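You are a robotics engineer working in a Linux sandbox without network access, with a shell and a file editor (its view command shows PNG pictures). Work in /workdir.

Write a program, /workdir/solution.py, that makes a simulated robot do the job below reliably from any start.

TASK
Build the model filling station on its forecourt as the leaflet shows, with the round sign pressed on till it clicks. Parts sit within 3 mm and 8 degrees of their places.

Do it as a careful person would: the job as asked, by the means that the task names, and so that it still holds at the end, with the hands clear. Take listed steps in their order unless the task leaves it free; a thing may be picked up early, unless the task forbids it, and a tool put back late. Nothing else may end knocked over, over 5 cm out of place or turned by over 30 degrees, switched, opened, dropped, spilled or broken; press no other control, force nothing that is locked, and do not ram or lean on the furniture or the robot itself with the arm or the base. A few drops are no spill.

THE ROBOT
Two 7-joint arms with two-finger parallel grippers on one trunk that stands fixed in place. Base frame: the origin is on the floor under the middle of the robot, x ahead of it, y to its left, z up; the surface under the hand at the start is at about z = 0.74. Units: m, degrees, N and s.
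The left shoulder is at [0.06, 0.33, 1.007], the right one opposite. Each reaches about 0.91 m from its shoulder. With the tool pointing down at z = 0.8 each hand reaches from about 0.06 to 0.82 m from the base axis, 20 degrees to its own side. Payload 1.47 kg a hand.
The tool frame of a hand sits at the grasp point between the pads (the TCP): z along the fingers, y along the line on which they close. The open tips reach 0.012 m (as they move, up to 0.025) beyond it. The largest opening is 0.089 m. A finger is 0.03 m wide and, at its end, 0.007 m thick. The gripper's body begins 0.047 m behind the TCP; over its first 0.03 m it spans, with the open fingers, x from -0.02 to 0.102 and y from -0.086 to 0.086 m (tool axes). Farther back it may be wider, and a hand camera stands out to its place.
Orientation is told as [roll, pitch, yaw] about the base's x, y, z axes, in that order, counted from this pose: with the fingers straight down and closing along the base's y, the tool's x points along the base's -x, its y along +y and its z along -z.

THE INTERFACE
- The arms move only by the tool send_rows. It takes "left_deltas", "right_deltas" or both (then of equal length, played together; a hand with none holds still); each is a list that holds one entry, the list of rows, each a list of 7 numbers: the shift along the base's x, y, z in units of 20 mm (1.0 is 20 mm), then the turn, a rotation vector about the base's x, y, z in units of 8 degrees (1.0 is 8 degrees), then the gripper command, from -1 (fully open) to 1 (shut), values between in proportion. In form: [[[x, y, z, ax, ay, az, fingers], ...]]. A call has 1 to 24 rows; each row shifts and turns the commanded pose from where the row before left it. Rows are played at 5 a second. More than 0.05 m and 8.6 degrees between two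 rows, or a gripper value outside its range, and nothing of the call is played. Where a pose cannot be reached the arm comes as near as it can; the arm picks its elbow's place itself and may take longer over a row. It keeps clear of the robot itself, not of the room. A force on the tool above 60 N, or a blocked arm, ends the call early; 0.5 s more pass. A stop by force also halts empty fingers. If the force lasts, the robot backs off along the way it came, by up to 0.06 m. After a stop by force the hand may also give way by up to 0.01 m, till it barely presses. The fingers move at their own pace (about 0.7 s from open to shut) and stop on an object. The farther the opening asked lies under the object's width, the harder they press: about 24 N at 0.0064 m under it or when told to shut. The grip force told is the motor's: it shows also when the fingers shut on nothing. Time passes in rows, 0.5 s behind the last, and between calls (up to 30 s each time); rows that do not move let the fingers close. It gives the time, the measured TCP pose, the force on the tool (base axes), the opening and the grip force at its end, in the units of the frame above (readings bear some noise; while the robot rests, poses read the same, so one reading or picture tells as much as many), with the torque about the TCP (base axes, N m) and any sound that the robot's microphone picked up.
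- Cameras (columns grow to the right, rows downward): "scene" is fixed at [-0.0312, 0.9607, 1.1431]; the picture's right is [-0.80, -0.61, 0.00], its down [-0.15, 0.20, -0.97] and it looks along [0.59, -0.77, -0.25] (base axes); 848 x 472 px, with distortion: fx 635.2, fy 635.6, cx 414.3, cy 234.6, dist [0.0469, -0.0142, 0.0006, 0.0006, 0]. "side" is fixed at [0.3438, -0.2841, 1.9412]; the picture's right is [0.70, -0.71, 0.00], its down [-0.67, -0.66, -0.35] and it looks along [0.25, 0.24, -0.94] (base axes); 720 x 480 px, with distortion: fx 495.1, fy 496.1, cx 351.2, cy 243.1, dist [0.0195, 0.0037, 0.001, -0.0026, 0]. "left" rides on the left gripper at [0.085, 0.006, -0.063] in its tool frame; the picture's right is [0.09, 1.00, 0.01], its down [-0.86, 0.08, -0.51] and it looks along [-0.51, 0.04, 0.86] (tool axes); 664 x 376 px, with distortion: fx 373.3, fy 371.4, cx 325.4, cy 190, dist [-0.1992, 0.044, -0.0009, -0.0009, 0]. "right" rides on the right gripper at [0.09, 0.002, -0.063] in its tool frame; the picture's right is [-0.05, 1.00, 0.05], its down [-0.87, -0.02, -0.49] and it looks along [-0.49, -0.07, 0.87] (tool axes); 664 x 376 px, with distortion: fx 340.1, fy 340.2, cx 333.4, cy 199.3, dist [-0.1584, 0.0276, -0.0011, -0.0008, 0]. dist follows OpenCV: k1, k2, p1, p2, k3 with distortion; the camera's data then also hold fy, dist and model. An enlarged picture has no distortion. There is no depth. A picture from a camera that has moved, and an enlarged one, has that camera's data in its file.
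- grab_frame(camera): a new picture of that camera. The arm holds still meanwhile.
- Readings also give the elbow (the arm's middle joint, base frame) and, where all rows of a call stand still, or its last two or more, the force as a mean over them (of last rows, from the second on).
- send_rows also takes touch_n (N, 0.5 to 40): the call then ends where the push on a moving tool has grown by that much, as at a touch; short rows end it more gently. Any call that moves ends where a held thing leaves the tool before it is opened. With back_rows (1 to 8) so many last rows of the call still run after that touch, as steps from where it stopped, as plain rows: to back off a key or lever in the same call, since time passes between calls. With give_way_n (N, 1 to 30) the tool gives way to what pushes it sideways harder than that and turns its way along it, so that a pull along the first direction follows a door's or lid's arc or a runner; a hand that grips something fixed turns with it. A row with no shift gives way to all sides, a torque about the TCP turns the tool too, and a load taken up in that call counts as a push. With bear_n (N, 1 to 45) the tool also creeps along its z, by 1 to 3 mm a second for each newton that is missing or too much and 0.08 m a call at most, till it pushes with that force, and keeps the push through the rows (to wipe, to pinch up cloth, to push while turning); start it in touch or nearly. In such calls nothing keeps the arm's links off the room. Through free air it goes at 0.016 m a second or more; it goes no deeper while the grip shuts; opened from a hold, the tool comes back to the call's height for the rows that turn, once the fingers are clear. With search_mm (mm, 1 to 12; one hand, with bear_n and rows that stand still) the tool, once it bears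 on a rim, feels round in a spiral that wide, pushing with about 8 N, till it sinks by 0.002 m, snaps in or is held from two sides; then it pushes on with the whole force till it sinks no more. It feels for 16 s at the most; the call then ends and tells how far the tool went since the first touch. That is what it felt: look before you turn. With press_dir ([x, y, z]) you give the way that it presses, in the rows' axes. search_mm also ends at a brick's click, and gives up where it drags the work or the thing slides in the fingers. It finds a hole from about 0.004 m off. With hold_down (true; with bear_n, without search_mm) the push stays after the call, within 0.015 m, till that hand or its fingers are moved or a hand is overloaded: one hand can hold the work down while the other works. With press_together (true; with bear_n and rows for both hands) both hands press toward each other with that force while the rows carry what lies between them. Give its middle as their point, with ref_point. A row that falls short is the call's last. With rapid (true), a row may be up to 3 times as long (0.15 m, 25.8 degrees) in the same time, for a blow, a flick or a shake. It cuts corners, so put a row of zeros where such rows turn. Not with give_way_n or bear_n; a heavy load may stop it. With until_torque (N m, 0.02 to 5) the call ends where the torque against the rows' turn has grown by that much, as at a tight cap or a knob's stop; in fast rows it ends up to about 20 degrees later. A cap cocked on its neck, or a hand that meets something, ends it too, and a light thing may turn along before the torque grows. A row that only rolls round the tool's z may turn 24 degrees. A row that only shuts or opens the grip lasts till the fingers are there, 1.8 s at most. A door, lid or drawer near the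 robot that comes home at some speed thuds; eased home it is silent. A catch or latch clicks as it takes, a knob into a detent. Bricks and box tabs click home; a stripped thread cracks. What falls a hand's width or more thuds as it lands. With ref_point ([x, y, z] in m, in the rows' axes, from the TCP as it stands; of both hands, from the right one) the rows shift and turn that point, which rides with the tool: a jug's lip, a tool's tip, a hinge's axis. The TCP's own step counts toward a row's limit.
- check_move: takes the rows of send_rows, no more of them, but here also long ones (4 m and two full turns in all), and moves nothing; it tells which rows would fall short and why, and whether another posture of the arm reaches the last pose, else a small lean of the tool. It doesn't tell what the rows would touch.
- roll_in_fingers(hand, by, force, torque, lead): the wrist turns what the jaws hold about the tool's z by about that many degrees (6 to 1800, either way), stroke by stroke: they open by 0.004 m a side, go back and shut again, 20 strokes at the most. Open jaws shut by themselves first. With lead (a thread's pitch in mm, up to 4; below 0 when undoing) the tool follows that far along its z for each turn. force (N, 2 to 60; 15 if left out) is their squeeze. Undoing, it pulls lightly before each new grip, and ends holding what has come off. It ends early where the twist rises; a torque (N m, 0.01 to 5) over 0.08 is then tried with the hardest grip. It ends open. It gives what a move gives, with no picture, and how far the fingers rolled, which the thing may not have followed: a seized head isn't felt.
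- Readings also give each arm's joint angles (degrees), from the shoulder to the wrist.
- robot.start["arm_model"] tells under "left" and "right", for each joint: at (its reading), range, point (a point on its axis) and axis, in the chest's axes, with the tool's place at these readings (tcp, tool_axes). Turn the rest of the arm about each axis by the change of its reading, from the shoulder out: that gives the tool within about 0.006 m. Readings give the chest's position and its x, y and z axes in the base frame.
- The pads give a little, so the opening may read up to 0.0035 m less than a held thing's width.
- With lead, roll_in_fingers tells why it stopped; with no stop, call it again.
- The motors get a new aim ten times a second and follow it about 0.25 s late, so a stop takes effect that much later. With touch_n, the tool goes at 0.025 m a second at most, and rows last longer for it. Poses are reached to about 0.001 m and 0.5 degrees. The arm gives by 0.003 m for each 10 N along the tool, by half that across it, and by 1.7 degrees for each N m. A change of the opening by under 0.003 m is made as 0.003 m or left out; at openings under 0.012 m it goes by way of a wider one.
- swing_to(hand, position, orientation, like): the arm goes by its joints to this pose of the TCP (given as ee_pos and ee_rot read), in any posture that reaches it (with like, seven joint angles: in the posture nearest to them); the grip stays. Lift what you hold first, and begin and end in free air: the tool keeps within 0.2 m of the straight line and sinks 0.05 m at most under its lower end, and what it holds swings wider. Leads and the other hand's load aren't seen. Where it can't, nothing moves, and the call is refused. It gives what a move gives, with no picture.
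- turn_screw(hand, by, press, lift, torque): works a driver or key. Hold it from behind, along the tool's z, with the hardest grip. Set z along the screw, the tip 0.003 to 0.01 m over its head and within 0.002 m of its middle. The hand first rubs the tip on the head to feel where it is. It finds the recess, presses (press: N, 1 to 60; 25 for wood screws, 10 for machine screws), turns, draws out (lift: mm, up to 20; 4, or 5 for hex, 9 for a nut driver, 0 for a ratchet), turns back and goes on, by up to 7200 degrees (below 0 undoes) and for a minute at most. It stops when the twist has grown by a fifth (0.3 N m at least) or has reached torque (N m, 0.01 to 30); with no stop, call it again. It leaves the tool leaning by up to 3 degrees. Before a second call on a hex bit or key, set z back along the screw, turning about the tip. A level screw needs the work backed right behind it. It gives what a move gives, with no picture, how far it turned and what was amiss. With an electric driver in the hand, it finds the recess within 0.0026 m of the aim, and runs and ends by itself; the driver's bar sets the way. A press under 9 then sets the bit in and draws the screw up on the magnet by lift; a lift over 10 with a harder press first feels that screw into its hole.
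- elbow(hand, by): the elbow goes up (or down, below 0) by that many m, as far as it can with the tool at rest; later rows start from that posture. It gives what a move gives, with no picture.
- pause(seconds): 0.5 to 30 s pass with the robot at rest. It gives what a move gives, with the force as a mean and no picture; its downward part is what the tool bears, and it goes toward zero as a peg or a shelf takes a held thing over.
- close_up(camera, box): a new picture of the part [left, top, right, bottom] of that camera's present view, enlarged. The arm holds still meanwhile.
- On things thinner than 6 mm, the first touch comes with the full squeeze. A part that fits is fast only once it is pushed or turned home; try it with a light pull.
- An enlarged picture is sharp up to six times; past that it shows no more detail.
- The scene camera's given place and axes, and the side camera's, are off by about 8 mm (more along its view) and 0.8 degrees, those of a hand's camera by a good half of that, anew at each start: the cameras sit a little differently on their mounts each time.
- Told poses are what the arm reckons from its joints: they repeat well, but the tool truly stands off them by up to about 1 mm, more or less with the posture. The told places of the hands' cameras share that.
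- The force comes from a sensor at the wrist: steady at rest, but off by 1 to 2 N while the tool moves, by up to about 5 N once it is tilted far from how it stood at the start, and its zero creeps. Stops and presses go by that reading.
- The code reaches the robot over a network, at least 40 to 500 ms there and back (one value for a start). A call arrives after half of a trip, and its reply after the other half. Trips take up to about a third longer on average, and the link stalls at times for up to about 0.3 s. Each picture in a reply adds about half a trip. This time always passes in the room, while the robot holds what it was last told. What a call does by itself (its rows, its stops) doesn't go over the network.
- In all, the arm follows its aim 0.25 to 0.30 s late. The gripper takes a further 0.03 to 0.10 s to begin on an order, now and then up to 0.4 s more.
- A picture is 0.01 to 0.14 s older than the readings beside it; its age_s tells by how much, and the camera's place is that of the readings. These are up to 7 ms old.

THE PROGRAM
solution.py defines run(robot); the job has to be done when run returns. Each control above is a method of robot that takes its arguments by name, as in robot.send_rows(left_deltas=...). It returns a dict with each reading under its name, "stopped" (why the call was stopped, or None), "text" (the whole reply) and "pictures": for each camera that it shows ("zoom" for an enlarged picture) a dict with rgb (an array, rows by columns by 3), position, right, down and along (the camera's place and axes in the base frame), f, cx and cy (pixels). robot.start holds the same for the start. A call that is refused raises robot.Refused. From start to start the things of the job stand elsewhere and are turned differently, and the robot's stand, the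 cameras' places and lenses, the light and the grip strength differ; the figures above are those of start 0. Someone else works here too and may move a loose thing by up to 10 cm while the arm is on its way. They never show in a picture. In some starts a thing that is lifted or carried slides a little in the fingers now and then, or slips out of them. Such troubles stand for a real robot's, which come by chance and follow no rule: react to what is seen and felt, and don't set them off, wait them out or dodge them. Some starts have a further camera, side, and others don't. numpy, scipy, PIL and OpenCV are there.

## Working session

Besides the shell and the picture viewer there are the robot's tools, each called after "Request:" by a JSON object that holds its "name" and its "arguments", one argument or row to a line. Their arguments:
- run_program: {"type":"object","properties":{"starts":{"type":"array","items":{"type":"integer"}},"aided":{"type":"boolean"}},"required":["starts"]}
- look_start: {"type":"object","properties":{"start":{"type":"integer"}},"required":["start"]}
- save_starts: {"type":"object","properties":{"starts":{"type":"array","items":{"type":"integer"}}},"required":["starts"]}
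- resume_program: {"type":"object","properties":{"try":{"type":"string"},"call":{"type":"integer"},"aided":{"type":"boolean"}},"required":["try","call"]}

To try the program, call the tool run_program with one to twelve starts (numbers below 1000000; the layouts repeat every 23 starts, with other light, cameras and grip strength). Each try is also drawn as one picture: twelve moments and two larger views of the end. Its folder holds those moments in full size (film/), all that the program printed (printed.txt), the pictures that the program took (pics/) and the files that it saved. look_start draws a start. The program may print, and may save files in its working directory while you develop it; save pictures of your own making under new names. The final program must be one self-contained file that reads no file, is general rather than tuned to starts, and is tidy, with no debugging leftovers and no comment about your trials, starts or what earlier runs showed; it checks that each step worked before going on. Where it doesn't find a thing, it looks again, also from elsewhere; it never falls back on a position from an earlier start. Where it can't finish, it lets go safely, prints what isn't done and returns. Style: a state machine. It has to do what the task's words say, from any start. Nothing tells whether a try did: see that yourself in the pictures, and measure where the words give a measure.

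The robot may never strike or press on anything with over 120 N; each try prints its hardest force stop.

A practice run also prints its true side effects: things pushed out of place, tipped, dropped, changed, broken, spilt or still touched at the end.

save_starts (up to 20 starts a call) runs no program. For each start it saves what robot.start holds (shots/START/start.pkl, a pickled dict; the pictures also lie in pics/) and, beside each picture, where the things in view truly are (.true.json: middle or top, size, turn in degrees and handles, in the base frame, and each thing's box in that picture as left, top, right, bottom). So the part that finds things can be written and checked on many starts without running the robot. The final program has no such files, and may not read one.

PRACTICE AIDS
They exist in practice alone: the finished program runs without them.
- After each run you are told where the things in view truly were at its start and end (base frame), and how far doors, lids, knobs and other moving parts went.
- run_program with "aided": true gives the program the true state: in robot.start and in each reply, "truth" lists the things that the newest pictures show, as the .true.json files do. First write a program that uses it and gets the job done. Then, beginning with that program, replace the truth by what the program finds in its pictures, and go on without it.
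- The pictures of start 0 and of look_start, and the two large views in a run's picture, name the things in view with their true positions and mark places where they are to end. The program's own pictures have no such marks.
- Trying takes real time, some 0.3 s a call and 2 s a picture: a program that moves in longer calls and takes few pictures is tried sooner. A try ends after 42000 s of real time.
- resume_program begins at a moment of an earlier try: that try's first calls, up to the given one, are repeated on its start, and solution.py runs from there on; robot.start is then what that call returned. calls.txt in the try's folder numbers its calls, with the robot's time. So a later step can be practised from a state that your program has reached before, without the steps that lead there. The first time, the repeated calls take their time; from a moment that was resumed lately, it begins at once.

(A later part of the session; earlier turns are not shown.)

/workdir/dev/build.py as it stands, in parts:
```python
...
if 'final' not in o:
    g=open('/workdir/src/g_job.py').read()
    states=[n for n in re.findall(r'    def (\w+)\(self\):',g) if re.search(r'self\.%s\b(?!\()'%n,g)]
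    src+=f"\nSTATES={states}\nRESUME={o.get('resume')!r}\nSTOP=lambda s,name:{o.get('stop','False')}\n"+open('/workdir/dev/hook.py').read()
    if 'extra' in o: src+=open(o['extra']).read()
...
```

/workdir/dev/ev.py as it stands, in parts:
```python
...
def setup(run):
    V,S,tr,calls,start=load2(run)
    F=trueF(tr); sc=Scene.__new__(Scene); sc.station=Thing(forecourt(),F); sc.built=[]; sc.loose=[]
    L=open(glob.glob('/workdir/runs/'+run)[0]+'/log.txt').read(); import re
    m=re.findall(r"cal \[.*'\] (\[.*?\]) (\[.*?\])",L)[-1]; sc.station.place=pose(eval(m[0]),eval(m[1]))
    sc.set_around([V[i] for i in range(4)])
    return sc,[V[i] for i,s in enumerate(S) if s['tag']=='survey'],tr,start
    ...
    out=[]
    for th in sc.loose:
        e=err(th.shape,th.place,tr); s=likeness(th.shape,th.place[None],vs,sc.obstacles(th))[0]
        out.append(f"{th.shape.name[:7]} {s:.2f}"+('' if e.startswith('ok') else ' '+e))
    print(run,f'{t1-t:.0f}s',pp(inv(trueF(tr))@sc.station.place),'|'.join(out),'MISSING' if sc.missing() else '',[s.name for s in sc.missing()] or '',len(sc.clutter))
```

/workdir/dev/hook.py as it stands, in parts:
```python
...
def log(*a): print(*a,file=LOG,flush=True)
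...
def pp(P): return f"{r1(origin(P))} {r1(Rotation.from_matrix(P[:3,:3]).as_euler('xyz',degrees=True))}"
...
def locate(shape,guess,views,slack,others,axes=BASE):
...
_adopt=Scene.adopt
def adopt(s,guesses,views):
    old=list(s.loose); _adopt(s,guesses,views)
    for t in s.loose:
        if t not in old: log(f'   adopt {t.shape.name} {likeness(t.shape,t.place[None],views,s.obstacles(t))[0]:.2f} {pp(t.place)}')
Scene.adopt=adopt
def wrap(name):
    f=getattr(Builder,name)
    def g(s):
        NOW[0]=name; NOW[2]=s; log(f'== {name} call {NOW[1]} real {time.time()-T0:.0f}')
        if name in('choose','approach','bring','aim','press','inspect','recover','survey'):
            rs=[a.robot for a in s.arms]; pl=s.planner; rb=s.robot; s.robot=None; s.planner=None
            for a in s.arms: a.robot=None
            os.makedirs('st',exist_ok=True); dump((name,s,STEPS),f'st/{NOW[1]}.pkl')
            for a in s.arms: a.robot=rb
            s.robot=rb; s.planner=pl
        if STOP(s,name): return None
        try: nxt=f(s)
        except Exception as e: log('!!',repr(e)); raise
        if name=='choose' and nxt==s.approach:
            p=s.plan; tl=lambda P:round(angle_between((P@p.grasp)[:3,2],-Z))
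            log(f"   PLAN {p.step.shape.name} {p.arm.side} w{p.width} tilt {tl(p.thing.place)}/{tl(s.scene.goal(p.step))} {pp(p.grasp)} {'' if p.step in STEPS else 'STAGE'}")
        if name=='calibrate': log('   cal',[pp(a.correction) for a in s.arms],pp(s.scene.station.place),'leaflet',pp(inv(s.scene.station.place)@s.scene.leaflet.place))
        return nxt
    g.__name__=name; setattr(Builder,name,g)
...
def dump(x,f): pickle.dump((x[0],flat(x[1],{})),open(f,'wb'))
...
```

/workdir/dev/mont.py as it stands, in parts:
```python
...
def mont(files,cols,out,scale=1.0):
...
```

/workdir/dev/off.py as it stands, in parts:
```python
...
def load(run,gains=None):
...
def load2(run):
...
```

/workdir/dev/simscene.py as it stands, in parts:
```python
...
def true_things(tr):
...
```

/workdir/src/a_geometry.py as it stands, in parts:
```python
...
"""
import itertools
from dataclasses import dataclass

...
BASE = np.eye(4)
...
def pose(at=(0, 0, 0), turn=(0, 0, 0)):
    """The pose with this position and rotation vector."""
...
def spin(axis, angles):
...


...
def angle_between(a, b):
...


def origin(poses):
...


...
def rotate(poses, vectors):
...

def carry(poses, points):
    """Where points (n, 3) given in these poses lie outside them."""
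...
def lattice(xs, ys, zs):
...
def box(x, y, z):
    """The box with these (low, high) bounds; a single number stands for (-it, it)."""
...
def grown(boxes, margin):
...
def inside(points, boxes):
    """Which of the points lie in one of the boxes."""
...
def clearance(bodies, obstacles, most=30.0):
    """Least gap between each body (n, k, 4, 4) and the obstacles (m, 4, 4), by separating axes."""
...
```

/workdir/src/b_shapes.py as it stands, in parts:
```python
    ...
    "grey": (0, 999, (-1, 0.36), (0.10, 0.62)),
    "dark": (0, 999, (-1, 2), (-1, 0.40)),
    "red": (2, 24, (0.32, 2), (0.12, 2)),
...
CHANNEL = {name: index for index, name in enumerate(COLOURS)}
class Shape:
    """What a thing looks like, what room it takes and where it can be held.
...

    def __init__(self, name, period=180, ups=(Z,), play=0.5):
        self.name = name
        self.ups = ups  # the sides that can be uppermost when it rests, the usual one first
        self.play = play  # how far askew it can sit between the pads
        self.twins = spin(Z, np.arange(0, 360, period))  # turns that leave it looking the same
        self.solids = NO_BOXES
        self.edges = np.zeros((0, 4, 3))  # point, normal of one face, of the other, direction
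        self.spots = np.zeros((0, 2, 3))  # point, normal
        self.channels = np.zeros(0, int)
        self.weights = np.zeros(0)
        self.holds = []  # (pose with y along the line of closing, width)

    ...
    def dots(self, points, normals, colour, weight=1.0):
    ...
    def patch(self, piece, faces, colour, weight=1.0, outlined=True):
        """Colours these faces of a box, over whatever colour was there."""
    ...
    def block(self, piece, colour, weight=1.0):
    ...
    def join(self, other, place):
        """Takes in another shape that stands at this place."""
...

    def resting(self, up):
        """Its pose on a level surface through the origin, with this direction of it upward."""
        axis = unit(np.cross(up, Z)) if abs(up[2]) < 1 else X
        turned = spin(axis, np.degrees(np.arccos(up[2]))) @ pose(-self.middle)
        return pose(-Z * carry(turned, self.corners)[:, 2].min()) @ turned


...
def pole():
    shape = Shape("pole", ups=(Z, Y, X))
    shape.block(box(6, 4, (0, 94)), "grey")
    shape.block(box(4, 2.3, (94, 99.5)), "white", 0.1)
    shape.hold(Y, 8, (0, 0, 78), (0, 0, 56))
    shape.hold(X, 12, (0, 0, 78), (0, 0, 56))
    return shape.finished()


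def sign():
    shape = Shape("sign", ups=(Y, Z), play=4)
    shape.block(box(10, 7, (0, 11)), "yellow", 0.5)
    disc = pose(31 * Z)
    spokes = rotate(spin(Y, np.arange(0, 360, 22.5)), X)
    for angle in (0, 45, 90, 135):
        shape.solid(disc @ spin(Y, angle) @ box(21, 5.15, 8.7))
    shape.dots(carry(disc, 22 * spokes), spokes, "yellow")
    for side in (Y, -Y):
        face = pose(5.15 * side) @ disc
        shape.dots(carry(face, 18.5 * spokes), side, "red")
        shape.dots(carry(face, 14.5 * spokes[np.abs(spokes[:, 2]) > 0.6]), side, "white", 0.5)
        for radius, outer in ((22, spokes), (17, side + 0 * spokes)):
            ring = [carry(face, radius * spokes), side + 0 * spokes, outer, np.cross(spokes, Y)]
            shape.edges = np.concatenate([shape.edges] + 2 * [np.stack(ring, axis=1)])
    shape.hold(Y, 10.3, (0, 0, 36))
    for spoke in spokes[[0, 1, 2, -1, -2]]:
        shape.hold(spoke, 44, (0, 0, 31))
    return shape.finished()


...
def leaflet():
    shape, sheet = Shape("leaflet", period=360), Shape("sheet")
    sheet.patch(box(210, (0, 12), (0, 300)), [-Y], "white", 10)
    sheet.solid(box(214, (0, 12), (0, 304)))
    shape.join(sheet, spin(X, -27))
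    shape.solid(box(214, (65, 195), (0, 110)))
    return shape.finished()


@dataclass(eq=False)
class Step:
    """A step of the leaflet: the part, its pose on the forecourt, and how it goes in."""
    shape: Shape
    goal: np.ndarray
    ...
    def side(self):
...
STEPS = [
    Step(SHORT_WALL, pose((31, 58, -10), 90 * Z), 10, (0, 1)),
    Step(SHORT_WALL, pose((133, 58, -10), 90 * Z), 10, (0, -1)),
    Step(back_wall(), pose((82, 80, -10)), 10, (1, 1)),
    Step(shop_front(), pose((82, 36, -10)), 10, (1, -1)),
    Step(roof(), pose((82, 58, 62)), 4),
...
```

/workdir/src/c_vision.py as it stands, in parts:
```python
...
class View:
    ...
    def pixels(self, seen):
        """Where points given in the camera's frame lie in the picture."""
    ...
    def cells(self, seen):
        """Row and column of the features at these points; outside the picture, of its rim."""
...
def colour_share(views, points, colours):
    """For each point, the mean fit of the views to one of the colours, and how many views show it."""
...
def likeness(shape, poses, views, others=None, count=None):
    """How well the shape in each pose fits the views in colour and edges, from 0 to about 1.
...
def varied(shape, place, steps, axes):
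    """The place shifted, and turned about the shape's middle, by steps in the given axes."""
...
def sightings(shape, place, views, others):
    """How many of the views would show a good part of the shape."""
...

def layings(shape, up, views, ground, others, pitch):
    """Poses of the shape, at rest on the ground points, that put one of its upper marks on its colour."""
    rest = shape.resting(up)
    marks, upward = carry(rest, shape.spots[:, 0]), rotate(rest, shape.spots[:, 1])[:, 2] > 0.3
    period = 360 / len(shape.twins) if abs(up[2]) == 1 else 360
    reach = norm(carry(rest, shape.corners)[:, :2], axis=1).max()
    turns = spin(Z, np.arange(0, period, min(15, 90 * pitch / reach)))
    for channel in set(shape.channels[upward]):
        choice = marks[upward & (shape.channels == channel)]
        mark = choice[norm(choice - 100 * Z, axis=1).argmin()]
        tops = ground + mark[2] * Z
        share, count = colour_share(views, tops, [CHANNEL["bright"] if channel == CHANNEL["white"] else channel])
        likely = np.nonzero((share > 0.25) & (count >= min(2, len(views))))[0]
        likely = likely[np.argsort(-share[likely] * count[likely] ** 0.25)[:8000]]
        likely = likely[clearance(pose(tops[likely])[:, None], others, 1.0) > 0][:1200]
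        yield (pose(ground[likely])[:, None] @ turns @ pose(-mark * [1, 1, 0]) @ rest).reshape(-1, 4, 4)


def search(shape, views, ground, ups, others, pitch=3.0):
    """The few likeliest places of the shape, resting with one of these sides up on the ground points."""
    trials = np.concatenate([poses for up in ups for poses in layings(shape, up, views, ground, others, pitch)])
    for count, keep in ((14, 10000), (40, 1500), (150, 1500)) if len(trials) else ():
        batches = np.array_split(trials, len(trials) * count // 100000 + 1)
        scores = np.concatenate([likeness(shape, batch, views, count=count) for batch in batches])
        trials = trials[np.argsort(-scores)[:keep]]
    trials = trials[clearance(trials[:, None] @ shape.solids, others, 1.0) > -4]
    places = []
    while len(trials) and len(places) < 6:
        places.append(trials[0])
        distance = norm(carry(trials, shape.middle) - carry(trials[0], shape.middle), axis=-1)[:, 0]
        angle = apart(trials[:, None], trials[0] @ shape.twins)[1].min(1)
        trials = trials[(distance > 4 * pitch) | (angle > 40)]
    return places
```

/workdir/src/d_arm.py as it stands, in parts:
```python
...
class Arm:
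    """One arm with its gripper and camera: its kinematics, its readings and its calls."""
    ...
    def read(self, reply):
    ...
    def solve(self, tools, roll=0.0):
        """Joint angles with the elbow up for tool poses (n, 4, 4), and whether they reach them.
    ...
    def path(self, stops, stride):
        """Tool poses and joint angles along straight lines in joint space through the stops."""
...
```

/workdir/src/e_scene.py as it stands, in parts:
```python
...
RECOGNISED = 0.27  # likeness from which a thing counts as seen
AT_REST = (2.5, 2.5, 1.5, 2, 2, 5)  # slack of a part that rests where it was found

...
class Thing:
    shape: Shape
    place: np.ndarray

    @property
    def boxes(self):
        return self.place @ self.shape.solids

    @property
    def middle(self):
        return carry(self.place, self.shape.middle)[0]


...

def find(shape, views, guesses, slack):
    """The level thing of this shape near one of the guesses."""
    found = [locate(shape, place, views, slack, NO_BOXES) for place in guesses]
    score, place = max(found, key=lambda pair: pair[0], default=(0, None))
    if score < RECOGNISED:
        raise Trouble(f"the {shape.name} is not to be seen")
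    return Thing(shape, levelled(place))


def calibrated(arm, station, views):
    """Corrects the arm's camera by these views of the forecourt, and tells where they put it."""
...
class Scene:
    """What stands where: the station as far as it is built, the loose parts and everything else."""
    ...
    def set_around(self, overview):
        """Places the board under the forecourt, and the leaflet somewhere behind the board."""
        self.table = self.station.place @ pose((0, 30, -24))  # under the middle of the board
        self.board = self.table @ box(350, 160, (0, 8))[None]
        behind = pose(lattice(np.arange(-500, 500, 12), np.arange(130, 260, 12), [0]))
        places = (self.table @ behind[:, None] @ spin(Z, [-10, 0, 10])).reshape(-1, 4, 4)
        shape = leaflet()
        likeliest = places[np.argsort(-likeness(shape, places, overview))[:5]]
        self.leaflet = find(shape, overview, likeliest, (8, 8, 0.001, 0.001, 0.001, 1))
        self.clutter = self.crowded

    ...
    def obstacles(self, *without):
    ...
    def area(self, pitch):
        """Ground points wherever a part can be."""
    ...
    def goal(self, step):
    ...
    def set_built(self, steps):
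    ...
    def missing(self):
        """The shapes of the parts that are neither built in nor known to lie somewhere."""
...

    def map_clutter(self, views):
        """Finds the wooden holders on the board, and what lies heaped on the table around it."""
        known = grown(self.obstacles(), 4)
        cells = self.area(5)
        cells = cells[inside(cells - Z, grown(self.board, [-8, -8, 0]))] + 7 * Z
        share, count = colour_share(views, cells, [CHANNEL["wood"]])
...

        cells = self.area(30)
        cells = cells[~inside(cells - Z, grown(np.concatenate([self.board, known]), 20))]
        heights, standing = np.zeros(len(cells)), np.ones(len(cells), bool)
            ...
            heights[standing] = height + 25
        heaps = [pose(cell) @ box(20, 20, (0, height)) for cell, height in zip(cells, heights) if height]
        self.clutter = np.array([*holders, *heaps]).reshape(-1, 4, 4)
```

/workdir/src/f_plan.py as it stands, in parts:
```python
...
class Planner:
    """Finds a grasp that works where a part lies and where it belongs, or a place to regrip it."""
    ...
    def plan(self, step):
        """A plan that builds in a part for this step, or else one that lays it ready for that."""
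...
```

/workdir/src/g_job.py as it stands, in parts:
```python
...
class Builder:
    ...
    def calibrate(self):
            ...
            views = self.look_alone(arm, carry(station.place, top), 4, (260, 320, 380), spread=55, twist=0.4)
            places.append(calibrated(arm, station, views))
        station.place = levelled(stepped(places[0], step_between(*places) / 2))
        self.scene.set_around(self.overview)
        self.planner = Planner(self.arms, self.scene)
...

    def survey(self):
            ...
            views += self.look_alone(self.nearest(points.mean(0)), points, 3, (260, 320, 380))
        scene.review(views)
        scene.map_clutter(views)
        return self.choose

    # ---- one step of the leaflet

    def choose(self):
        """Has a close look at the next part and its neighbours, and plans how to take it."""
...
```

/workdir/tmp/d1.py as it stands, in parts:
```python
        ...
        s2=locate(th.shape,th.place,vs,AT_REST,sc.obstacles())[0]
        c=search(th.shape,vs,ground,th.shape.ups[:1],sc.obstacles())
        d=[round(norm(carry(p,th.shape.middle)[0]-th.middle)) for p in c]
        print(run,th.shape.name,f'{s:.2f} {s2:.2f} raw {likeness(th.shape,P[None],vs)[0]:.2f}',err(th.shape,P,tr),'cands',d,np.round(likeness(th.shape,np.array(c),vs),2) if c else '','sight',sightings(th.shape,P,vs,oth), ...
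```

View /workdir/tmp/m.png

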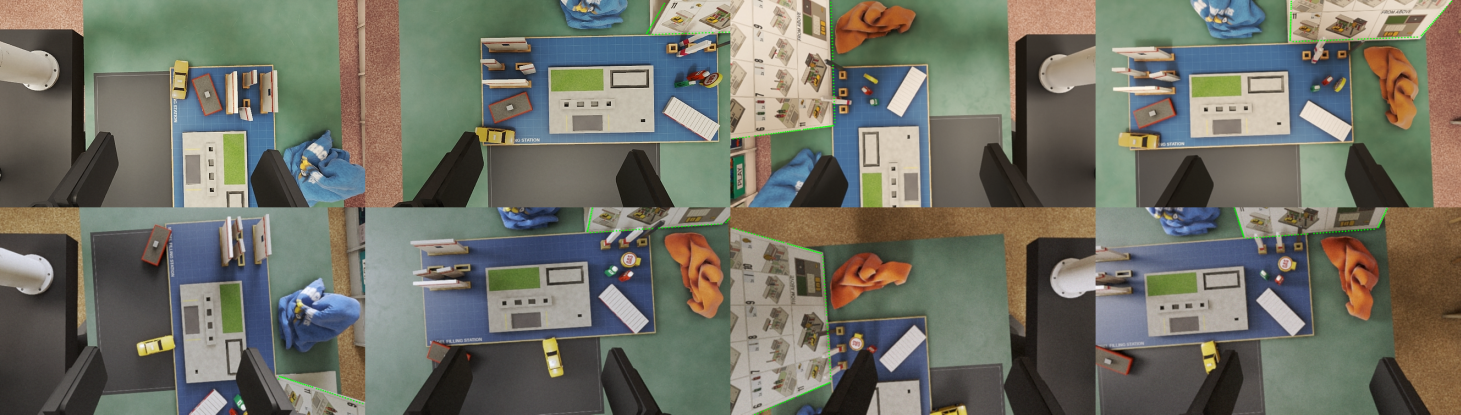

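```bash
cd /workdir; python3 - <<'E'
p='src/b_shapes.py'; s=open(p).read()
s=s.replace('''    sheet.patch(box(210, (0, 12), (0, 300)), [-Y], "white", 10)
''','''    sheet.dots(lattice(np.arange(-200, 201, 25), [0], np.arange(10, 300, 25)), -Y, "bright", 10)
    sheet.outline([(-210, 0, 300), (-210, 0, 150), (-210, 0, 70), (-210, 0, 0),
                   (210, 0, 0), (210, 0, 70), (210, 0, 150), (210, 0, 300)], -Y, closed=False)
''')
s=s.replace('''    shape.block(box(6, 4, (0, 94)), "grey")
    shape.block(box(4, 2.3, (94, 99.5)), "white", 0.1)''','''    shape.block(box(6, 4, (0, 94)), "steel")
    shape.block(box(4, 2.3, (94, 99.5)), "steel", 0.1)''')
s=s.replace('''    "dark": (0,''','''    "steel": (0, 999, (-1, 0.46), (0.08, 0.66)),
    "dark": (0,''')
open(p,'w').write(s)
p='src/c_vision.py'; s=open(p).read()
a=s.index("def layings("); b=s.index("def search(")
s=s[:a]+'''def layings(shape, up, views, ground, others, pitch):
    """Poses of the shape at rest on those ground points over which its colours reach up to its height."""
    rest = shape.resting(up)
    outline = carry(rest, shape.corners)
    period = 360 / len(shape.twins) if abs(up[2]) == 1 else 360
    turns = spin(Z, np.arange(0, period, min(15, 90 * pitch / norm(outline[:, :2], axis=1).max())))
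    core = np.outer(np.linspace(0, outline[:, 2].max(), 9)[1:-1], Z)
    palette = [CHANNEL["bright"] if channel == CHANNEL["white"] else channel for channel in set(shape.channels)]
    fit = np.ones(len(ground))
    for point in core[[0, -1, 3, 1, 5]]:
        share, count = colour_share(views, ground + point, palette)
        fit *= share * (count >= min(2, len(views)))
        likely = np.argsort(-fit)[:min(len(fit) // 2, np.count_nonzero(fit))]
        ground, fit = ground[likely], fit[likely]
    free = clearance(pose(ground + core[3])[:, None], others, 1.0) > 0
    return (pose(ground[free][:40000 // len(turns)])[:, None] @ turns @ rest).reshape(-1, 4, 4)


'''+s[b:]
s=s.replace("np.concatenate([poses for up in ups for poses in layings(shape, up, views, ground, others, pitch)])","np.concatenate([layings(shape, up, views, ground, others, pitch) for up in ups])")
open(p,'w').write(s)
p='src/g_job.py'; s=open(p).read()
s=s.replace("""            places.append(calibrated(arm, station, views))
""","""            places.append(calibrated(arm, station, views))
            self.overview += views
""")
open(p,'w').write(s)
E
sed -i 's/sc.set_around(\[V\[i\] for i in range(4)\])/sc.set_around([V[i] for i in range(4)]); sc.leaflet.place=sc.station.place@pose((365,191,-24))/' dev/ev.py
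sed -i "s/,np.round(\[likeness(th.shape,P\[None\],\[v\],oth)\[0\] for v in vs\],1))/)/" tmp/d1.py
(python3 tmp/d1.py pole 023_start1 023_start2 023_start3 023_start10 023_start18 023_start19 023_start21 > tmp/o1 & python3 tmp/d1.py "column,short wall,long wall,shop front" 023_start1 023_start19 > tmp/o2; wait; cat tmp/o1 tmp/o2)
```

```text
023_start1 pole 0.56 0.56 raw 0.54 ok [-0.   1.3 -0.7] 1 t0 cands [3, 3, 3, 511, 511, 527] [0.54 0.44 0.39 0.18 0.17 0.17] sight 6
023_start2 pole 0.47 0.46 raw 0.46 ok [-1.3  0.5 -0.7] -0 t0 cands [345, 337, 345, 345, 327, 335] [0.36 0.34 0.33 0.33 0.3  0.29] sight 5
023_start3 pole 0.55 0.55 raw 0.54 ok [ 0.4 -0.   0.5] -1 t0 cands [420, 420, 403, 442, 442, 361] [0.22 0.21 0.21 0.21 0.21 0.2 ] sight 4
023_start10 pole 0.45 0.46 raw 0.45 ok [-0.9 -1.1  0.5] 0 t0 cands [703, 420, 420, 372, 372, 410] [0.23 0.21 0.2  0.19 0.19 0.19] sight 5
023_start18 pole 0.49 0.47 raw 0.46 ok [-0.9 -0.3 -1.1] -1 t0 cands [2, 2, 3, 3, 531, 531] [0.43 0.35 0.32 0.31 0.18 0.17] sight 4
023_start19 pole 0.39 0.30 raw 0.29 ok [-0.6  0.4 -0.3] -2 t0 cands [365, 365, 375, 429, 375, 429] [0.21 0.21 0.21 0.21 0.2  0.19] sight 4
023_start21 pole 0.38 0.23 raw 0.23 ok [-0.1 -0.1 -0.5] 2 t0 cands [743, 735, 546, 546, 746, 746] [0.24 0.23 0.23 0.22 0.22 0.21] sight 3
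023_start1 short wall 0.65 0.58 raw 0.58 ok [-0.   1.4 -0.2] -0 t0 cands [605, 600, 588, 380, 261, 592] [0.12 0.11 0.1  0.1  0.09 0.09] sight 4
023_start1 short wall 0.75 0.54 raw 0.54 ok [-0.1  0.9 -0.9] -0 t0 cands [531, 526, 514, 350, 240, 518] [0.12 0.11 0.1  0.1  0.09 0.09] sight 5
023_start1 long wall 0.72 0.72 raw 0.72 ok [ 0.9  0.5 -0.6] 0 t0 cands [294, 534, 795, 568, 666, 526] [0.09 0.08 0.1  0.08 0.08 0.08] sight 6
023_start1 shop front 0.74 0.60 raw 0.59 ok [ 0.1  1.2 -0.1] 1 t0 cands [613, 309, 251, 237, 288, 240] [0.1  0.09 0.09 0.11 0.09 0.09] sight 4
023_start1 column 0.54 0.54 raw 0.54 ok [-0.2  1.1 -0.1] 0 t0 cands [402, 730, 354, 347, 387, 288] [0.05 0.06 0.06 0.06 0.05 0.05] sight 5
023_start1 column 0.37 0.38 raw 0.38 ok [ 0.   1.6 -0.3] 0 t0 cands [399, 750, 339, 344, 384, 285] [0.05 0.06 0.06 0.06 0.05 0.05] sight 6
023_start19 short wall 0.59 0.55 raw 0.58 ok [ 1.4 -0.2  0.8] -1 t0 cands [760, 772, 784, 792, 703, 264] [0.1  0.1  0.09 0.09 0.09 0.09] sight 4
023_start19 short wall 0.65 0.61 raw 0.62 ok [-0.1 -0.2  0.4] 1 t0 cands [684, 697, 709, 717, 626, 289] [0.1  0.1  0.09 0.09 0.09 0.09] sight 4
023_start19 long wall 0.59 0.59 raw 0.59 ok [ 0.9 -0.4  0.5] 0 t0 cands [681, 765, 763, 656, 693, 817] [0.08 0.08 0.08 0.07 0.06 0.07] sight 4
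023_start19 shop front 0.64 0.64 raw 0.64 ok [ 1.5 -0.9  1. ] -0 t0 cands [657, 671, 642, 724, 770, 621] [0.09 0.08 0.1  0.09 0.09 0.08] sight 8
023_start19 column 0.46 0.37 raw 0.37 ok [-0.2 -0.3 -0.1] -2 t0 cands [367, 378, 388, 305, 352, 304] [0.07 0.07 0.06 0.06 0.06 0.06] sight 3
023_start19 column 0.55 0.55 raw 0.54 ok [0.2 0.5 0.6] -1 t0 cands [325, 337, 354, 271, 310, 272] [0.07 0.07 0.06 0.06 0.06 0.06] sight 6
```

```bash
cd /workdir; python3 - <<'E'
p='src/c_vision.py'; s=open(p).read()
a=s.index("def layings("); b=s.index("    trials = trials[clearance(trials[:, None]")
s=s[:a]+'''def likeliest(shape, poses, views, count, keep):
    """Indices of the poses that fit best, judged by so many of the shape's marks."""
    batches = np.array_split(poses, len(poses) * count // 60000 + 1)
    return np.argsort(-np.concatenate([likeness(shape, batch, views, count=count) for batch in batches]))[:keep]


def layings(shape, up, views, ground, others, pitch):
    """Poses of the shape at rest on the ground points, where its middle part fits the views."""
    rest = shape.resting(up)
    marks, upward = carry(rest, shape.spots[:, 0]), rotate(rest, shape.spots[:, 1])[:, 2] > 0.3
    top = np.argmin(np.where(upward, norm(marks - 100 * Z, axis=1), np.inf))
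    palette = [CHANNEL["bright"] if channel == CHANNEL["white"] else channel for channel in set(shape.channels[upward])]
    share, count = colour_share(views, ground + marks[top, 2] * Z, palette)
    ground = ground[(share > 0.25) & (count >= min(2, len(views)))]
    ground = ground[clearance(pose(ground + marks[top, 2] * Z)[:, None], others, 1.0) > 0]

    def laid(points, step):
        period = 360 / len(shape.twins) if abs(up[2]) == 1 else 360
        return pose(points)[:, None] @ spin(Z, np.arange(0, period, step)) @ rest

    coarse = laid(ground, 30)
    chosen = likeliest(shape.core(rest), coarse.reshape(-1, 4, 4), views, 16, 1500) // coarse.shape[1]
    reach = norm(carry(rest, shape.corners)[:, :2], axis=1).max()
    return laid(ground[np.unique(chosen)], min(15, 90 * pitch / reach)).reshape(-1, 4, 4)


def search(shape, views, ground, ups, others, pitch=3.0):
    """The few likeliest places of the shape, resting with one of these sides up on the ground points."""
    trials = np.concatenate([layings(shape, up, views, ground, others, pitch) for up in ups])
    for count, keep in ((20, 6000), (50, 1200), (150, 1200)):
        trials = trials[likeliest(shape, trials, views, count, keep)]
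'''+s[b:]
open(p,'w').write(s)
p='src/b_shapes.py'; s=open(p).read()
s=s.replace('''    def resting(self, up):''','''    def core(self, rest):
        """A copy whose first marks are those that a turn about the upright moves least, in this pose."""
        def order(marks):
            downward = rotate(rest, marks[:, 1:3])[..., 2].max(1) < -0.5
            return np.argsort(norm(carry(rest, marks[:, 0])[:, :2], axis=1).clip(14) + 999 * downward, kind="stable")

        core, first = copy.copy(self), order(self.spots)
        core.spots, core.channels, core.weights = self.spots[first], self.channels[first], self.weights[first]
        core.edges = self.edges[order(self.edges)]
        return core

    def resting(self, up):''')
open(p,'w').write(s)
p='src/a_geometry.py'; s=open(p).read()
s=s.replace("import itertools\n","import copy\nimport itertools\n")
open(p,'w').write(s)
p='src/e_scene.py'; s=open(p).read()
s=s.replace('''        likeliest = places[np.argsort(-likeness(shape, places, overview))[:5]]
        self.leaflet = find(shape, overview, likeliest,''','''        self.leaflet = find(shape, overview, places[likeliest(shape, places, overview, 150, 5)],''')
open(p,'w').write(s)
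E
sed -i "s/c=search(th.shape/t0=time.time(); c=search(th.shape/; s/'cands',d,/f'{time.time()-t0:.1f}s cands',d,/" tmp/d1.py
(python3 tmp/d1.py pole 023_start1 023_start2 023_start3 023_start10 023_start18 023_start19 023_start21 > tmp/o1 & python3 tmp/d1.py "column,short wall,long wall,shop front" 023_start1 023_start19 > tmp/o2; wait; cat tmp/o1 tmp/o2 | cut -d' ' -f1-3,6,7,11-)
```

```text
023_start1 pole 0.56 0.54 ok 1.3 -0.7] 1 t0 5.2s cands [3, 3, 3, 317, 14, 323] [0.54 0.44 0.39 0.23 0.2  0.19] sight 6
023_start2 pole 0.47 0.46 ok -0.7] -0 t0 6.6s cands [2, 216, 243, 244, 2, 218] [0.45 0.42 0.42 0.42 0.38 0.37] sight 5
023_start3 pole 0.55 0.54 ok   0.5] -1 t0 6.8s cands [1, 1, 3, 55, 109, 386] [0.48 0.38 0.31 0.3  0.28 0.28] sight 4
023_start10 pole 0.45 0.45 ok 0.5] 0 t0 5.6s cands [3, 2, 7, 4, 86, 90] [0.41 0.36 0.33 0.31 0.29 0.28] sight 5
023_start18 pole 0.49 0.46 ok -1 t0 8.9s cands [2, 2, 3, 3, 113, 14] [0.43 0.35 0.32 0.31 0.27 0.27] sight 4
023_start19 pole 0.39 0.29 ok -0.3] -2 t0 6.3s cands [1, 1, 11, 364, 371, 247] [0.3  0.27 0.24 0.22 0.21 0.21] sight 4
023_start21 pole 0.38 0.23 ok 2 t0 6.7s cands [764, 263, 259, 755, 776, 764] [0.29 0.28 0.27 0.27 0.26 0.25] sight 3
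023_start1 short wall raw 0.58  1.4 -0.2] -0 t0 7.1s cands [2, 72, 70, 37, 94, 45] [0.5  0.46 0.4  0.38 0.37 0.35] sight 4
023_start1 short wall raw 0.54 0.9 -0.9] -0 t0 6.9s cands [76, 2, 82, 108, 23, 87] [0.5  0.46 0.4  0.38 0.37 0.35] sight 5
023_start1 long wall raw 0.72  0.5 -0.6] 0 t0 7.7s cands [2, 107, 816, 792, 108, 15] [0.55 0.48 0.27 0.25 0.27 0.23] sight 6
023_start1 shop front raw 0.59  1.2 -0.1] 1 t0 15.1s cands [2, 2, 103, 104, 103, 36] [0.49 0.5  0.41 0.33 0.3  0.24] sight 4
023_start1 column 0.54 0.54 ok -0.1] 0 t0 3.3s cands [2, 24, 2, 116, 448, 12] [0.49 0.31 0.24 0.12 0.13 0.13] sight 5
023_start1 column 0.37 0.38 ok  1.6 -0.3] 0 t0 3.4s cands [28, 3, 28, 124, 462, 18] [0.49 0.31 0.24 0.12 0.13 0.13] sight 6
023_start19 short wall raw 0.58 -0.2  0.8] -1 t0 6.7s cands [80, 2, 107, 72, 92, 68] [0.44 0.42 0.37 0.33 0.32 0.32] sight 4
023_start19 short wall raw 0.62  0.4] 1 t0 6.7s cands [1, 81, 68, 116, 73, 100] [0.44 0.42 0.37 0.33 0.32 0.32] sight 4
023_start19 long wall raw 0.59 -0.4  0.5] 0 t0 7.7s cands [2, 141, 11, 140, 144, 149] [0.5  0.47 0.31 0.29 0.28 0.29] sight 4
023_start19 shop front raw 0.64 -0.9  1. ] -0 t0 15.8s cands [1, 139, 1, 11, 16, 31] [0.6  0.35 0.36 0.36 0.34 0.27] sight 8
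023_start19 column 0.46 0.37 ok -2 t0 3.4s cands [48, 0, 0, 48, 119, 162] [0.5  0.36 0.24 0.26 0.14 0.13] sight 3
023_start19 column 0.55 0.54 ok -1 t0 3.6s cands [0, 48, 48, 0, 126, 208] [0.5  0.36 0.24 0.26 0.14 0.13] sight 6
```

```bash
cd /workdir; python3 - <<'E'
p='src/c_vision.py'; s=open(p).read()
a=s.index("    def laid(points, step):"); b=s.index("def search(")
s=s[:a].rstrip()+'''
    period = 360 / len(shape.twins) if abs(up[2]) == 1 else 360
    coarse = (pose(ground)[:, None] @ spin(Z, np.arange(0, period, 30))).reshape(-1, 4, 4)
    coarse = coarse[likeliest(shape.core(rest), coarse @ rest, views, 14, 1500)]
    fine = int(np.ceil(norm(carry(rest, shape.corners)[:, :2], axis=1).max() / 3 / pitch))
    return (coarse[:, None] @ spin(Z, np.linspace(-15, 15, 2 * fine + 1)[1::2]) @ rest).reshape(-1, 4, 4)


'''+s[b:]
s=s.replace("((20, 6000), (50, 1200), (150, 1200))","((30, 2000), (150, 1200))")
s=s.replace("""    batches = np.array_split(poses, len(poses) * count // 60000 + 1)
    return np.argsort(-np.concatenate([likeness(shape, batch, views, count=count) for batch in batches]))[:keep]
""","""    scores = np.zeros(len(poses))
    shown = np.transpose([view.free[view.cells(carry(inv(view.camera) @ poses, shape.middle))][:, 0] for view in views])
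    kinds = shown @ 2 ** np.arange(len(views))
    for kind in set(kinds) - {0}:
        alike = np.nonzero(kinds == kind)[0]
        for batch in np.array_split(alike, len(alike) * count // 60000 + 1):
            scores[batch] = likeness(shape, poses[batch], list(itertools.compress(views, shown[batch[0]])), count=count)
    return np.argsort(-scores)[:keep]
""")
open(p,'w').write(s)

p='src/e_scene.py'; s=open(p).read()
s=s.replace('''    place: np.ndarray

''','''    place: np.ndarray
    score: float = 1.0  # how well it fitted the pictures

''',1)
a=s.index("    def adopt("); b=s.index("    def map_clutter")
s=s[:a]+'''    def settle_on(self, alike, rivals):
        """Takes the rivals that fit best for the parts of these shapes, as far as they leave each other room."""
        self.loose = [thing for thing in self.loose if thing.shape not in alike]
        for thing in sorted(rivals, key=lambda thing: -thing.score):
            if (thing.score > RECOGNISED and thing.shape in self.missing()
                    and clearance(thing.boxes[None], self.obstacles())[0] > -3):
                self.loose.append(thing)

    def recheck(self, alike, views):
        """Places the known parts of these shapes anew, if the views show them well."""
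        rivals = []
        for thing in (thing for thing in self.loose if thing.shape in alike):
            others = self.obstacles(thing)
            if sightings(thing.shape, thing.place, views, others) < 2:
                rivals.append(thing)
                continue
            rivals += [sighted(shape, varied(shape, thing.place, np.r_[0, 0, 0, turn * Z], BASE), views, others)
                       for shape in alike for turn in (0, 90, 180, 270)[:4 // len(shape.twins)]]
        self.settle_on(alike, rivals)

    def seek(self, alike, views, ground, ups, sure):
        """Searches for the parts of these shapes that are missing or fit worse than this."""
        rivals = [thing for thing in self.loose if thing.shape in alike]
        doubtful = [thing for thing in rivals if thing.score < sure]
        others = self.obstacles(*doubtful)
        for shape in alike:
            if shape in self.missing() + [thing.shape for thing in doubtful]:
                rivals += [sighted(shape, place, views, others)
                           for place in search(shape, views, ground, shape.ups[ups], others)]
        self.settle_on(alike, rivals)

    def review(self, views, wanted=()):
        """Checks the known parts and seeks the others; the wanted ones also in unusual places and postures."""
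        ground = self.area(3)
        beside = ground[ground[:, 2] < origin(self.table)[2] + 12]
        for alike in KINDS:
            self.recheck(alike, views)
            self.seek(alike, views, beside, slice(1 + alike[0].fickle), SURE)
        for alike in KINDS:
            if set(alike) & set(wanted):
                self.seek(alike, views, ground, slice(None), 0)

'''+s[b:]
s=s.replace('''def find(shape''','''def sighted(shape, guess, views, others):
    """The part that rests near the guess."""
    score, place = locate(shape, guess, views, AT_REST, others)
    return Thing(shape, place, score)


def find(shape''')
s=s.replace('''AT_REST =''','''SURE = 0.42  # and from which no better match is sought
AT_REST =''')
s=s.replace('''

@dataclass(eq=False)
class Thing''','''
# Shapes that may be taken for each other, in the order of seeking: large and colourful ones first.
KINDS = [list(alike) for _, alike in itertools.groupby(
    sorted(dict.fromkeys(step.shape for step in STEPS), key=lambda shape: (len(set(shape.channels)) == 1, -shape.radius)),
    lambda shape: shape.radius)]


@dataclass(eq=False)
class Thing''',1)
s=s.replace("slice(1 + alike[0].fickle)","slice(alike[0].usual)")
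open(p,'w').write(s)
p='src/b_shapes.py'; s=open(p).read()
s=s.replace("ups=(Z,), play=0.5):","ups=(Z,), usual=1, play=0.5):").replace("""        self.ups = ups  # the sides that can be uppermost when it rests, the usual one first
""","""        self.ups, self.usual = ups, usual  # the sides that can be uppermost at rest; the first so many often are
""").replace('Shape("sign", ups=(Y, Z), play=4)','Shape("sign", ups=(Y, Z), usual=2, play=4)')
open(p,'w').write(s)
p='dev/hook.py'; s=open(p).read()
a=s.index("_adopt="); b=s.index("def wrap(")
s=s[:a]+'''_rev=Scene.review
def rev(s,views,wanted=()):
    old=list(s.loose); t0=time.time(); _rev(s,views,wanted)
    log(f'   review {time.time()-t0:.0f}s missing',[m.name for m in s.missing()],*[f'\\n     {t.shape.name} {t.score:.2f} {pp(t.place)}' for t in s.loose if t not in old])
Scene.review=rev
'''+s[b:]
open(p,'w').write(s)
E
sed -i 's/s=likeness(th.shape,th.place\[None\],vs,sc.obstacles(th))\[0\]/s=th.score/; s/{pp(inv(trueF(tr))@sc.station.place)}//; s/pp(inv(trueF(tr))@sc.station.place),//' dev/ev.py
(python3 dev/ev.py 023_start1 023_start2 023_start3 023_start10 & python3 dev/ev.py 023_start18 023_start19 023_start21 022_start0; wait)
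```

```text
023_start1 57s canopy 0.78|long wa 0.71|shop fr 0.60 BAD[ 0.2  1.  -0.2] -179 t0|roof 0.52|taxi 0.62|column 0.53|column 0.38|short w 0.75|short w 0.65|red pum 0.82|green p 0.47|sign 0.69|pole 0.56   171
023_start2 47s canopy 0.90|long wa 0.82|shop fr 0.61|roof 0.98|taxi 0.44|column 0.55|column 0.55|short w 0.72|short w 0.61|red pum 0.51|green p 0.36|sign 0.68|pole 0.46   138
023_start3 52s canopy 0.90|long wa 0.75|shop fr 0.70|roof 0.84|taxi 0.51|column 0.46|column 0.45|short w 0.73|short w 0.66|red pum 0.74|green p 0.58|sign 0.68|pole 0.55   151
023_start10 48s canopy 0.96|shop fr 0.79|long wa 0.76|roof 0.93|taxi 0.57|column 0.55|column 0.54|short w 0.76|short w 0.64|red pum 0.74|green p 0.63|sign 0.52|pole 0.45   164
023_start18 62s canopy 0.82|long wa 0.56|shop fr 0.55|roof 0.75|taxi 0.68|column 0.45|column 0.42|short w 0.70|short w 0.65|red pum 0.71|green p 0.55|sign 0.67|pole 0.49   102
023_start19 58s canopy 0.75|shop fr 0.64|long wa 0.59|roof 0.81|taxi 0.71|column 0.56|column 0.37 BAD[-0.2 -0.2 -0.3] -6 t0|short w 0.62|short w 0.58|red pum 0.69 BAD[0.8 0.8 0.5] -5 t0|green p 0.47|sign 0.53|pole 0.40   112
023_start21 49s canopy 0.97|shop fr 0.70|long wa 0.69|roof 0.93|taxi 0.80|column 0.52|column 0.43|short w 0.62|short w 0.51|red pum 0.76|green p 0.54|sign 0.81|pole 0.28 BAD[-413.   627.7   -8.8] 64 t0   104
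022_start0 63s canopy 0.85|long wa 0.67|shop fr 0.54|roof 0.71|taxi 0.89|column 0.43|column 0.38|short w 0.69|short w 0.65|red pum 0.70|green p 0.44|sign 0.53|pole 0.48   111
```

```bash
cd /workdir; cat > tmp/m1.py <<'E'
__name__='x'
exec(open('/workdir/dev/ev.py').read())
ims=[]
for run in ('023_start2','023_start19'):
    sc,vs,tr,start=setup(run); sc.loose=true_things(tr); sc.map_clutter(vs); V=load2(run)[0]
    for i in (1,3):
        v=V[i]; im=cv2.resize(v.rgb[...,::-1],None,fx=1.3,fy=1.3).copy()
        for b in sc.clutter:
            h=2*norm(b[:3,2]); u=(v.pixels(carry(inv(v.camera)@b,np.array([[1,1,-1],[1,-1,-1],[-1,-1,-1],[-1,1,-1.]])))*1.3).astype(np.int32)
            cv2.polylines(im,[u],True,(0,255,0) if h<20 else {35:(255,255,0),65:(0,255,255),95:(0,128,255),125:(0,0,255)}[round(h)],1)
        ims.append(im)
mont(ims,2,'tmp/m.png',0.9)
E
python3 tmp/m1.py
```

```text
(no output)
```

View /workdir/tmp/m.png

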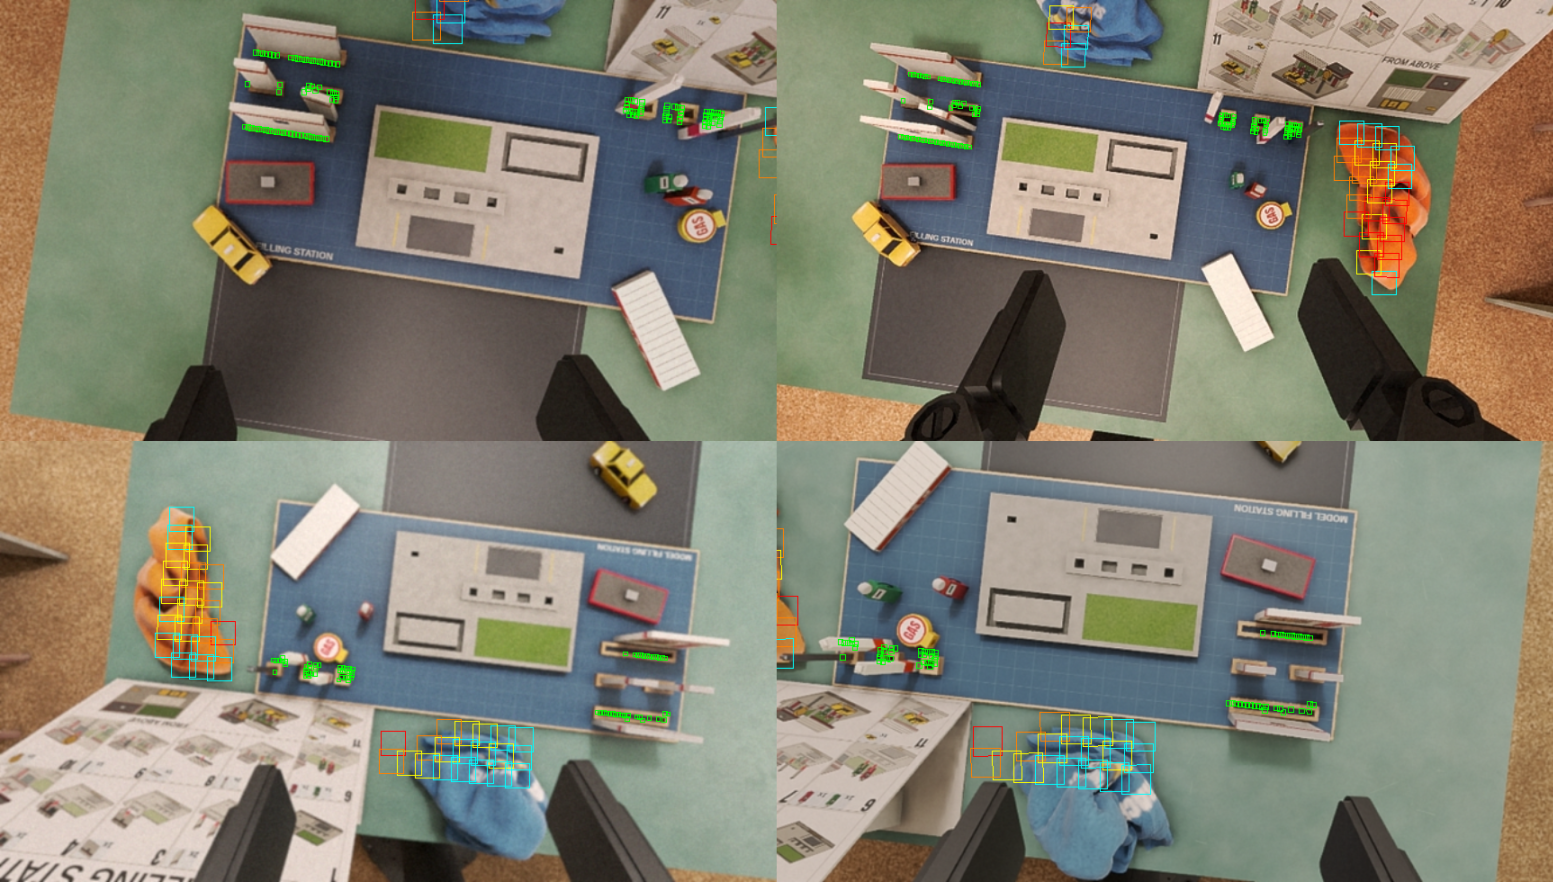

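```bash
cd /workdir; python3 - <<'E'
p='src/e_scene.py'; s=open(p).read()
a=s.index("        cells = self.area(30)"); b=s.index("        heaps = [")
s=s[:a]+'''        cells = np.concatenate([self.area(30), carry(self.table, lattice(np.arange(-540, 150, 30), [280, 310, 340, 370], [0]))])
        cells = cells[~inside(cells + Z, grown(np.concatenate([self.board, known]), 20))]
        heights, standing = np.zeros(len(cells)), np.ones(len(cells), bool)
        for height in (10, 40, 70, 100):
            standing &= colour_share([*views, *overview], cells + height * Z, [CHANNEL["table"], CHANNEL["grey"]])[0] < 0.3
            heights[standing] = height + 25
'''+s[b:]
s=s.replace("def map_clutter(self, views):","def map_clutter(self, views, overview):")
open(p,'w').write(s)
p='src/g_job.py'; s=open(p).read()
s=s.replace("""        scene.review(views)
        scene.map_clutter(views)
""","""        scene.review(views)
        for alike in KINDS:
            scene.recheck(alike, views)
        if self.overview:
            scene.map_clutter(views, self.overview)
            self.overview = []
""")
open(p,'w').write(s)
E
sed -i 's/sc.map_clutter(vs)/sc.map_clutter(vs,[])/' dev/ev.py
cat > dev/pl.py <<'E'
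"""pl.py runs: plan the whole job offline"""
import sys; runs=sys.argv[1:]; __name__='x'
exec(open('/workdir/dev/ev.py').read())
def scene_of(run):
    f=f'/workdir/tmp/clutter_{run}.pkl'; import os
    sc,vs,tr,start=setup(run); sc.loose=true_things(tr); V,S=load2(run)[:2]
    if not os.path.exists(f): sc.map_clutter(vs,[V[i] for i,s in enumerate(S) if s['tag'] in('orient','calibrate')]); pickle.dump(sc.clutter,open(f,'wb'))
    sc.clutter=pickle.load(open(f,'rb'))
    rob=types.SimpleNamespace(start=start); arms=[Arm(rob,h) for h in('left','right')]
    for a in arms: a.tool=a.home; a.joints=a.solve(a.home[None])[0][0]
    return sc,arms
for run in runs:
    sc,arms=scene_of(run); P=Planner(arms,sc); out=[]; t0=time.time()
    for step in STEPS:
        for k in range(3):
            try: p=P.plan(step)
            except Trouble: out.append(step.shape.name[:6]+':FAIL'); th=[t for t in sc.loose if t.shape is step.shape][0]; break
            tl=lambda Q:round(angle_between((Q@p.grasp)[:3,2],-Z)); th=p.thing
            out.append(f"{step.shape.name[:6]}:{p.arm.side[0]}{p.width:.0f}/{tl(th.place)}/{tl(sc.goal(p.step))}"+('' if p.step is step else 'STAGE'))
            if p.step is step: break
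            th.place=sc.goal(p.step)
        sc.loose.remove(th); sc.set_built(sc.built+[step])
    print(run[4:],len(sc.clutter),f'{time.time()-t0:.0f}s',' '.join(out),flush=True)
E
(python3 dev/pl.py 023_start1 023_start2 023_start3 023_start10 & python3 dev/pl.py 023_start18 023_start19 023_start21 022_start0; wait)
```

```text
start18 119 36s short :r8/0/0 short :l35/30/30 long w:r8/15/15 shop f:l8/15/15 roof:r57/0/0 red pu:l14/0/0STAGE red pu:r14/0/0 green :l14/0/0STAGE green :r14/15/15 column:r12/30/30 column:l12/15/15 canopy:l54/15/15 pole:l12/15/15 sign:l44/8/83STAGE sign:l44/15/15 taxi:FAIL
start1 199 41s short :l8/15/15 short :l35/0/0STAGE short :r8/15/15 long w:l8/60/60 shop f:l8/30/30 roof:l57/30/30 red pu:r14/15/15 green :r14/0/0 column:FAIL column:r12/30/30 canopy:r54/15/15 pole:r12/15/15 sign:r44/0/90 taxi:l41/0/0STAGE taxi:l41/75/75
start19 128 32s short :r8/15/15 short :r8/30/30 long w:r8/15/15 shop f:r8/30/30 roof:r57/15/15 red pu:FAIL green :l14/0/0STAGE green :r14/30/30 column:r12/15/15 column:l12/15/15 canopy:FAIL pole:l12/30/30 sign:l44/0/0STAGE sign:r44/45/45 taxi:FAIL
start2 172 43s short :l35/30/30 short :l35/15/15STAGE short :r8/0/0 long w:l8/0/0STAGE long w:r8/30/30 shop f:FAIL roof:FAIL red pu:r14/15/15 green :r14/0/0 column:r12/15/15 column:r12/0/0 canopy:l54/15/15 pole:r8/0/0 sign:r44/0/90 taxi:l41/75/75
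start21 142 28s short :l8/0/0 short :l35/15/15 long w:FAIL shop f:l8/15/15 roof:l57/15/15 red pu:l14/15/15 green :r14/15/15 column:l12/30/30 column:r12/15/15 canopy:l54/0/0 pole:r12/15/15 sign:r44/0/90 taxi:r41/0/0STAGE taxi:l41/75/75
start3 170 42s short :l35/0/0 short :l35/0/0STAGE short :r8/15/15 long w:l8/60/60 shop f:FAIL roof:l57/15/15 red pu:r14/30/30 green :r14/15/15 column:FAIL column:r12/15/15 canopy:r54/15/15 pole:r12/15/15 sign:r44/0/90 taxi:l41/15/15STAGE taxi:l41/75/75
start0 152 37s short :l8/15/15 short :l8/30/30 long w:l8/60/60 shop f:l8/30/30STAGE shop f:r8/15/15 roof:l57/30/30 red pu:r14/15/15 green :r14/0/0 column:r12/15/15 column:r12/15/15 canopy:r54/0/0 pole:r12/15/15 sign:l44/30/60 taxi:r41/0/0STAGE taxi:l41/75/75
start10 186 24s short :l8/15/15 short :l8/30/30 long w:l8/45/45 shop f:l8/15/15 roof:l57/30/30 red pu:r14/0/0 green :r14/0/0 column:r12/0/0 column:r12/15/15 canopy:r54/0/0 pole:r8/30/30 sign:r10/0/0 taxi:l41/30/30STAGE taxi:l41/75/75
```

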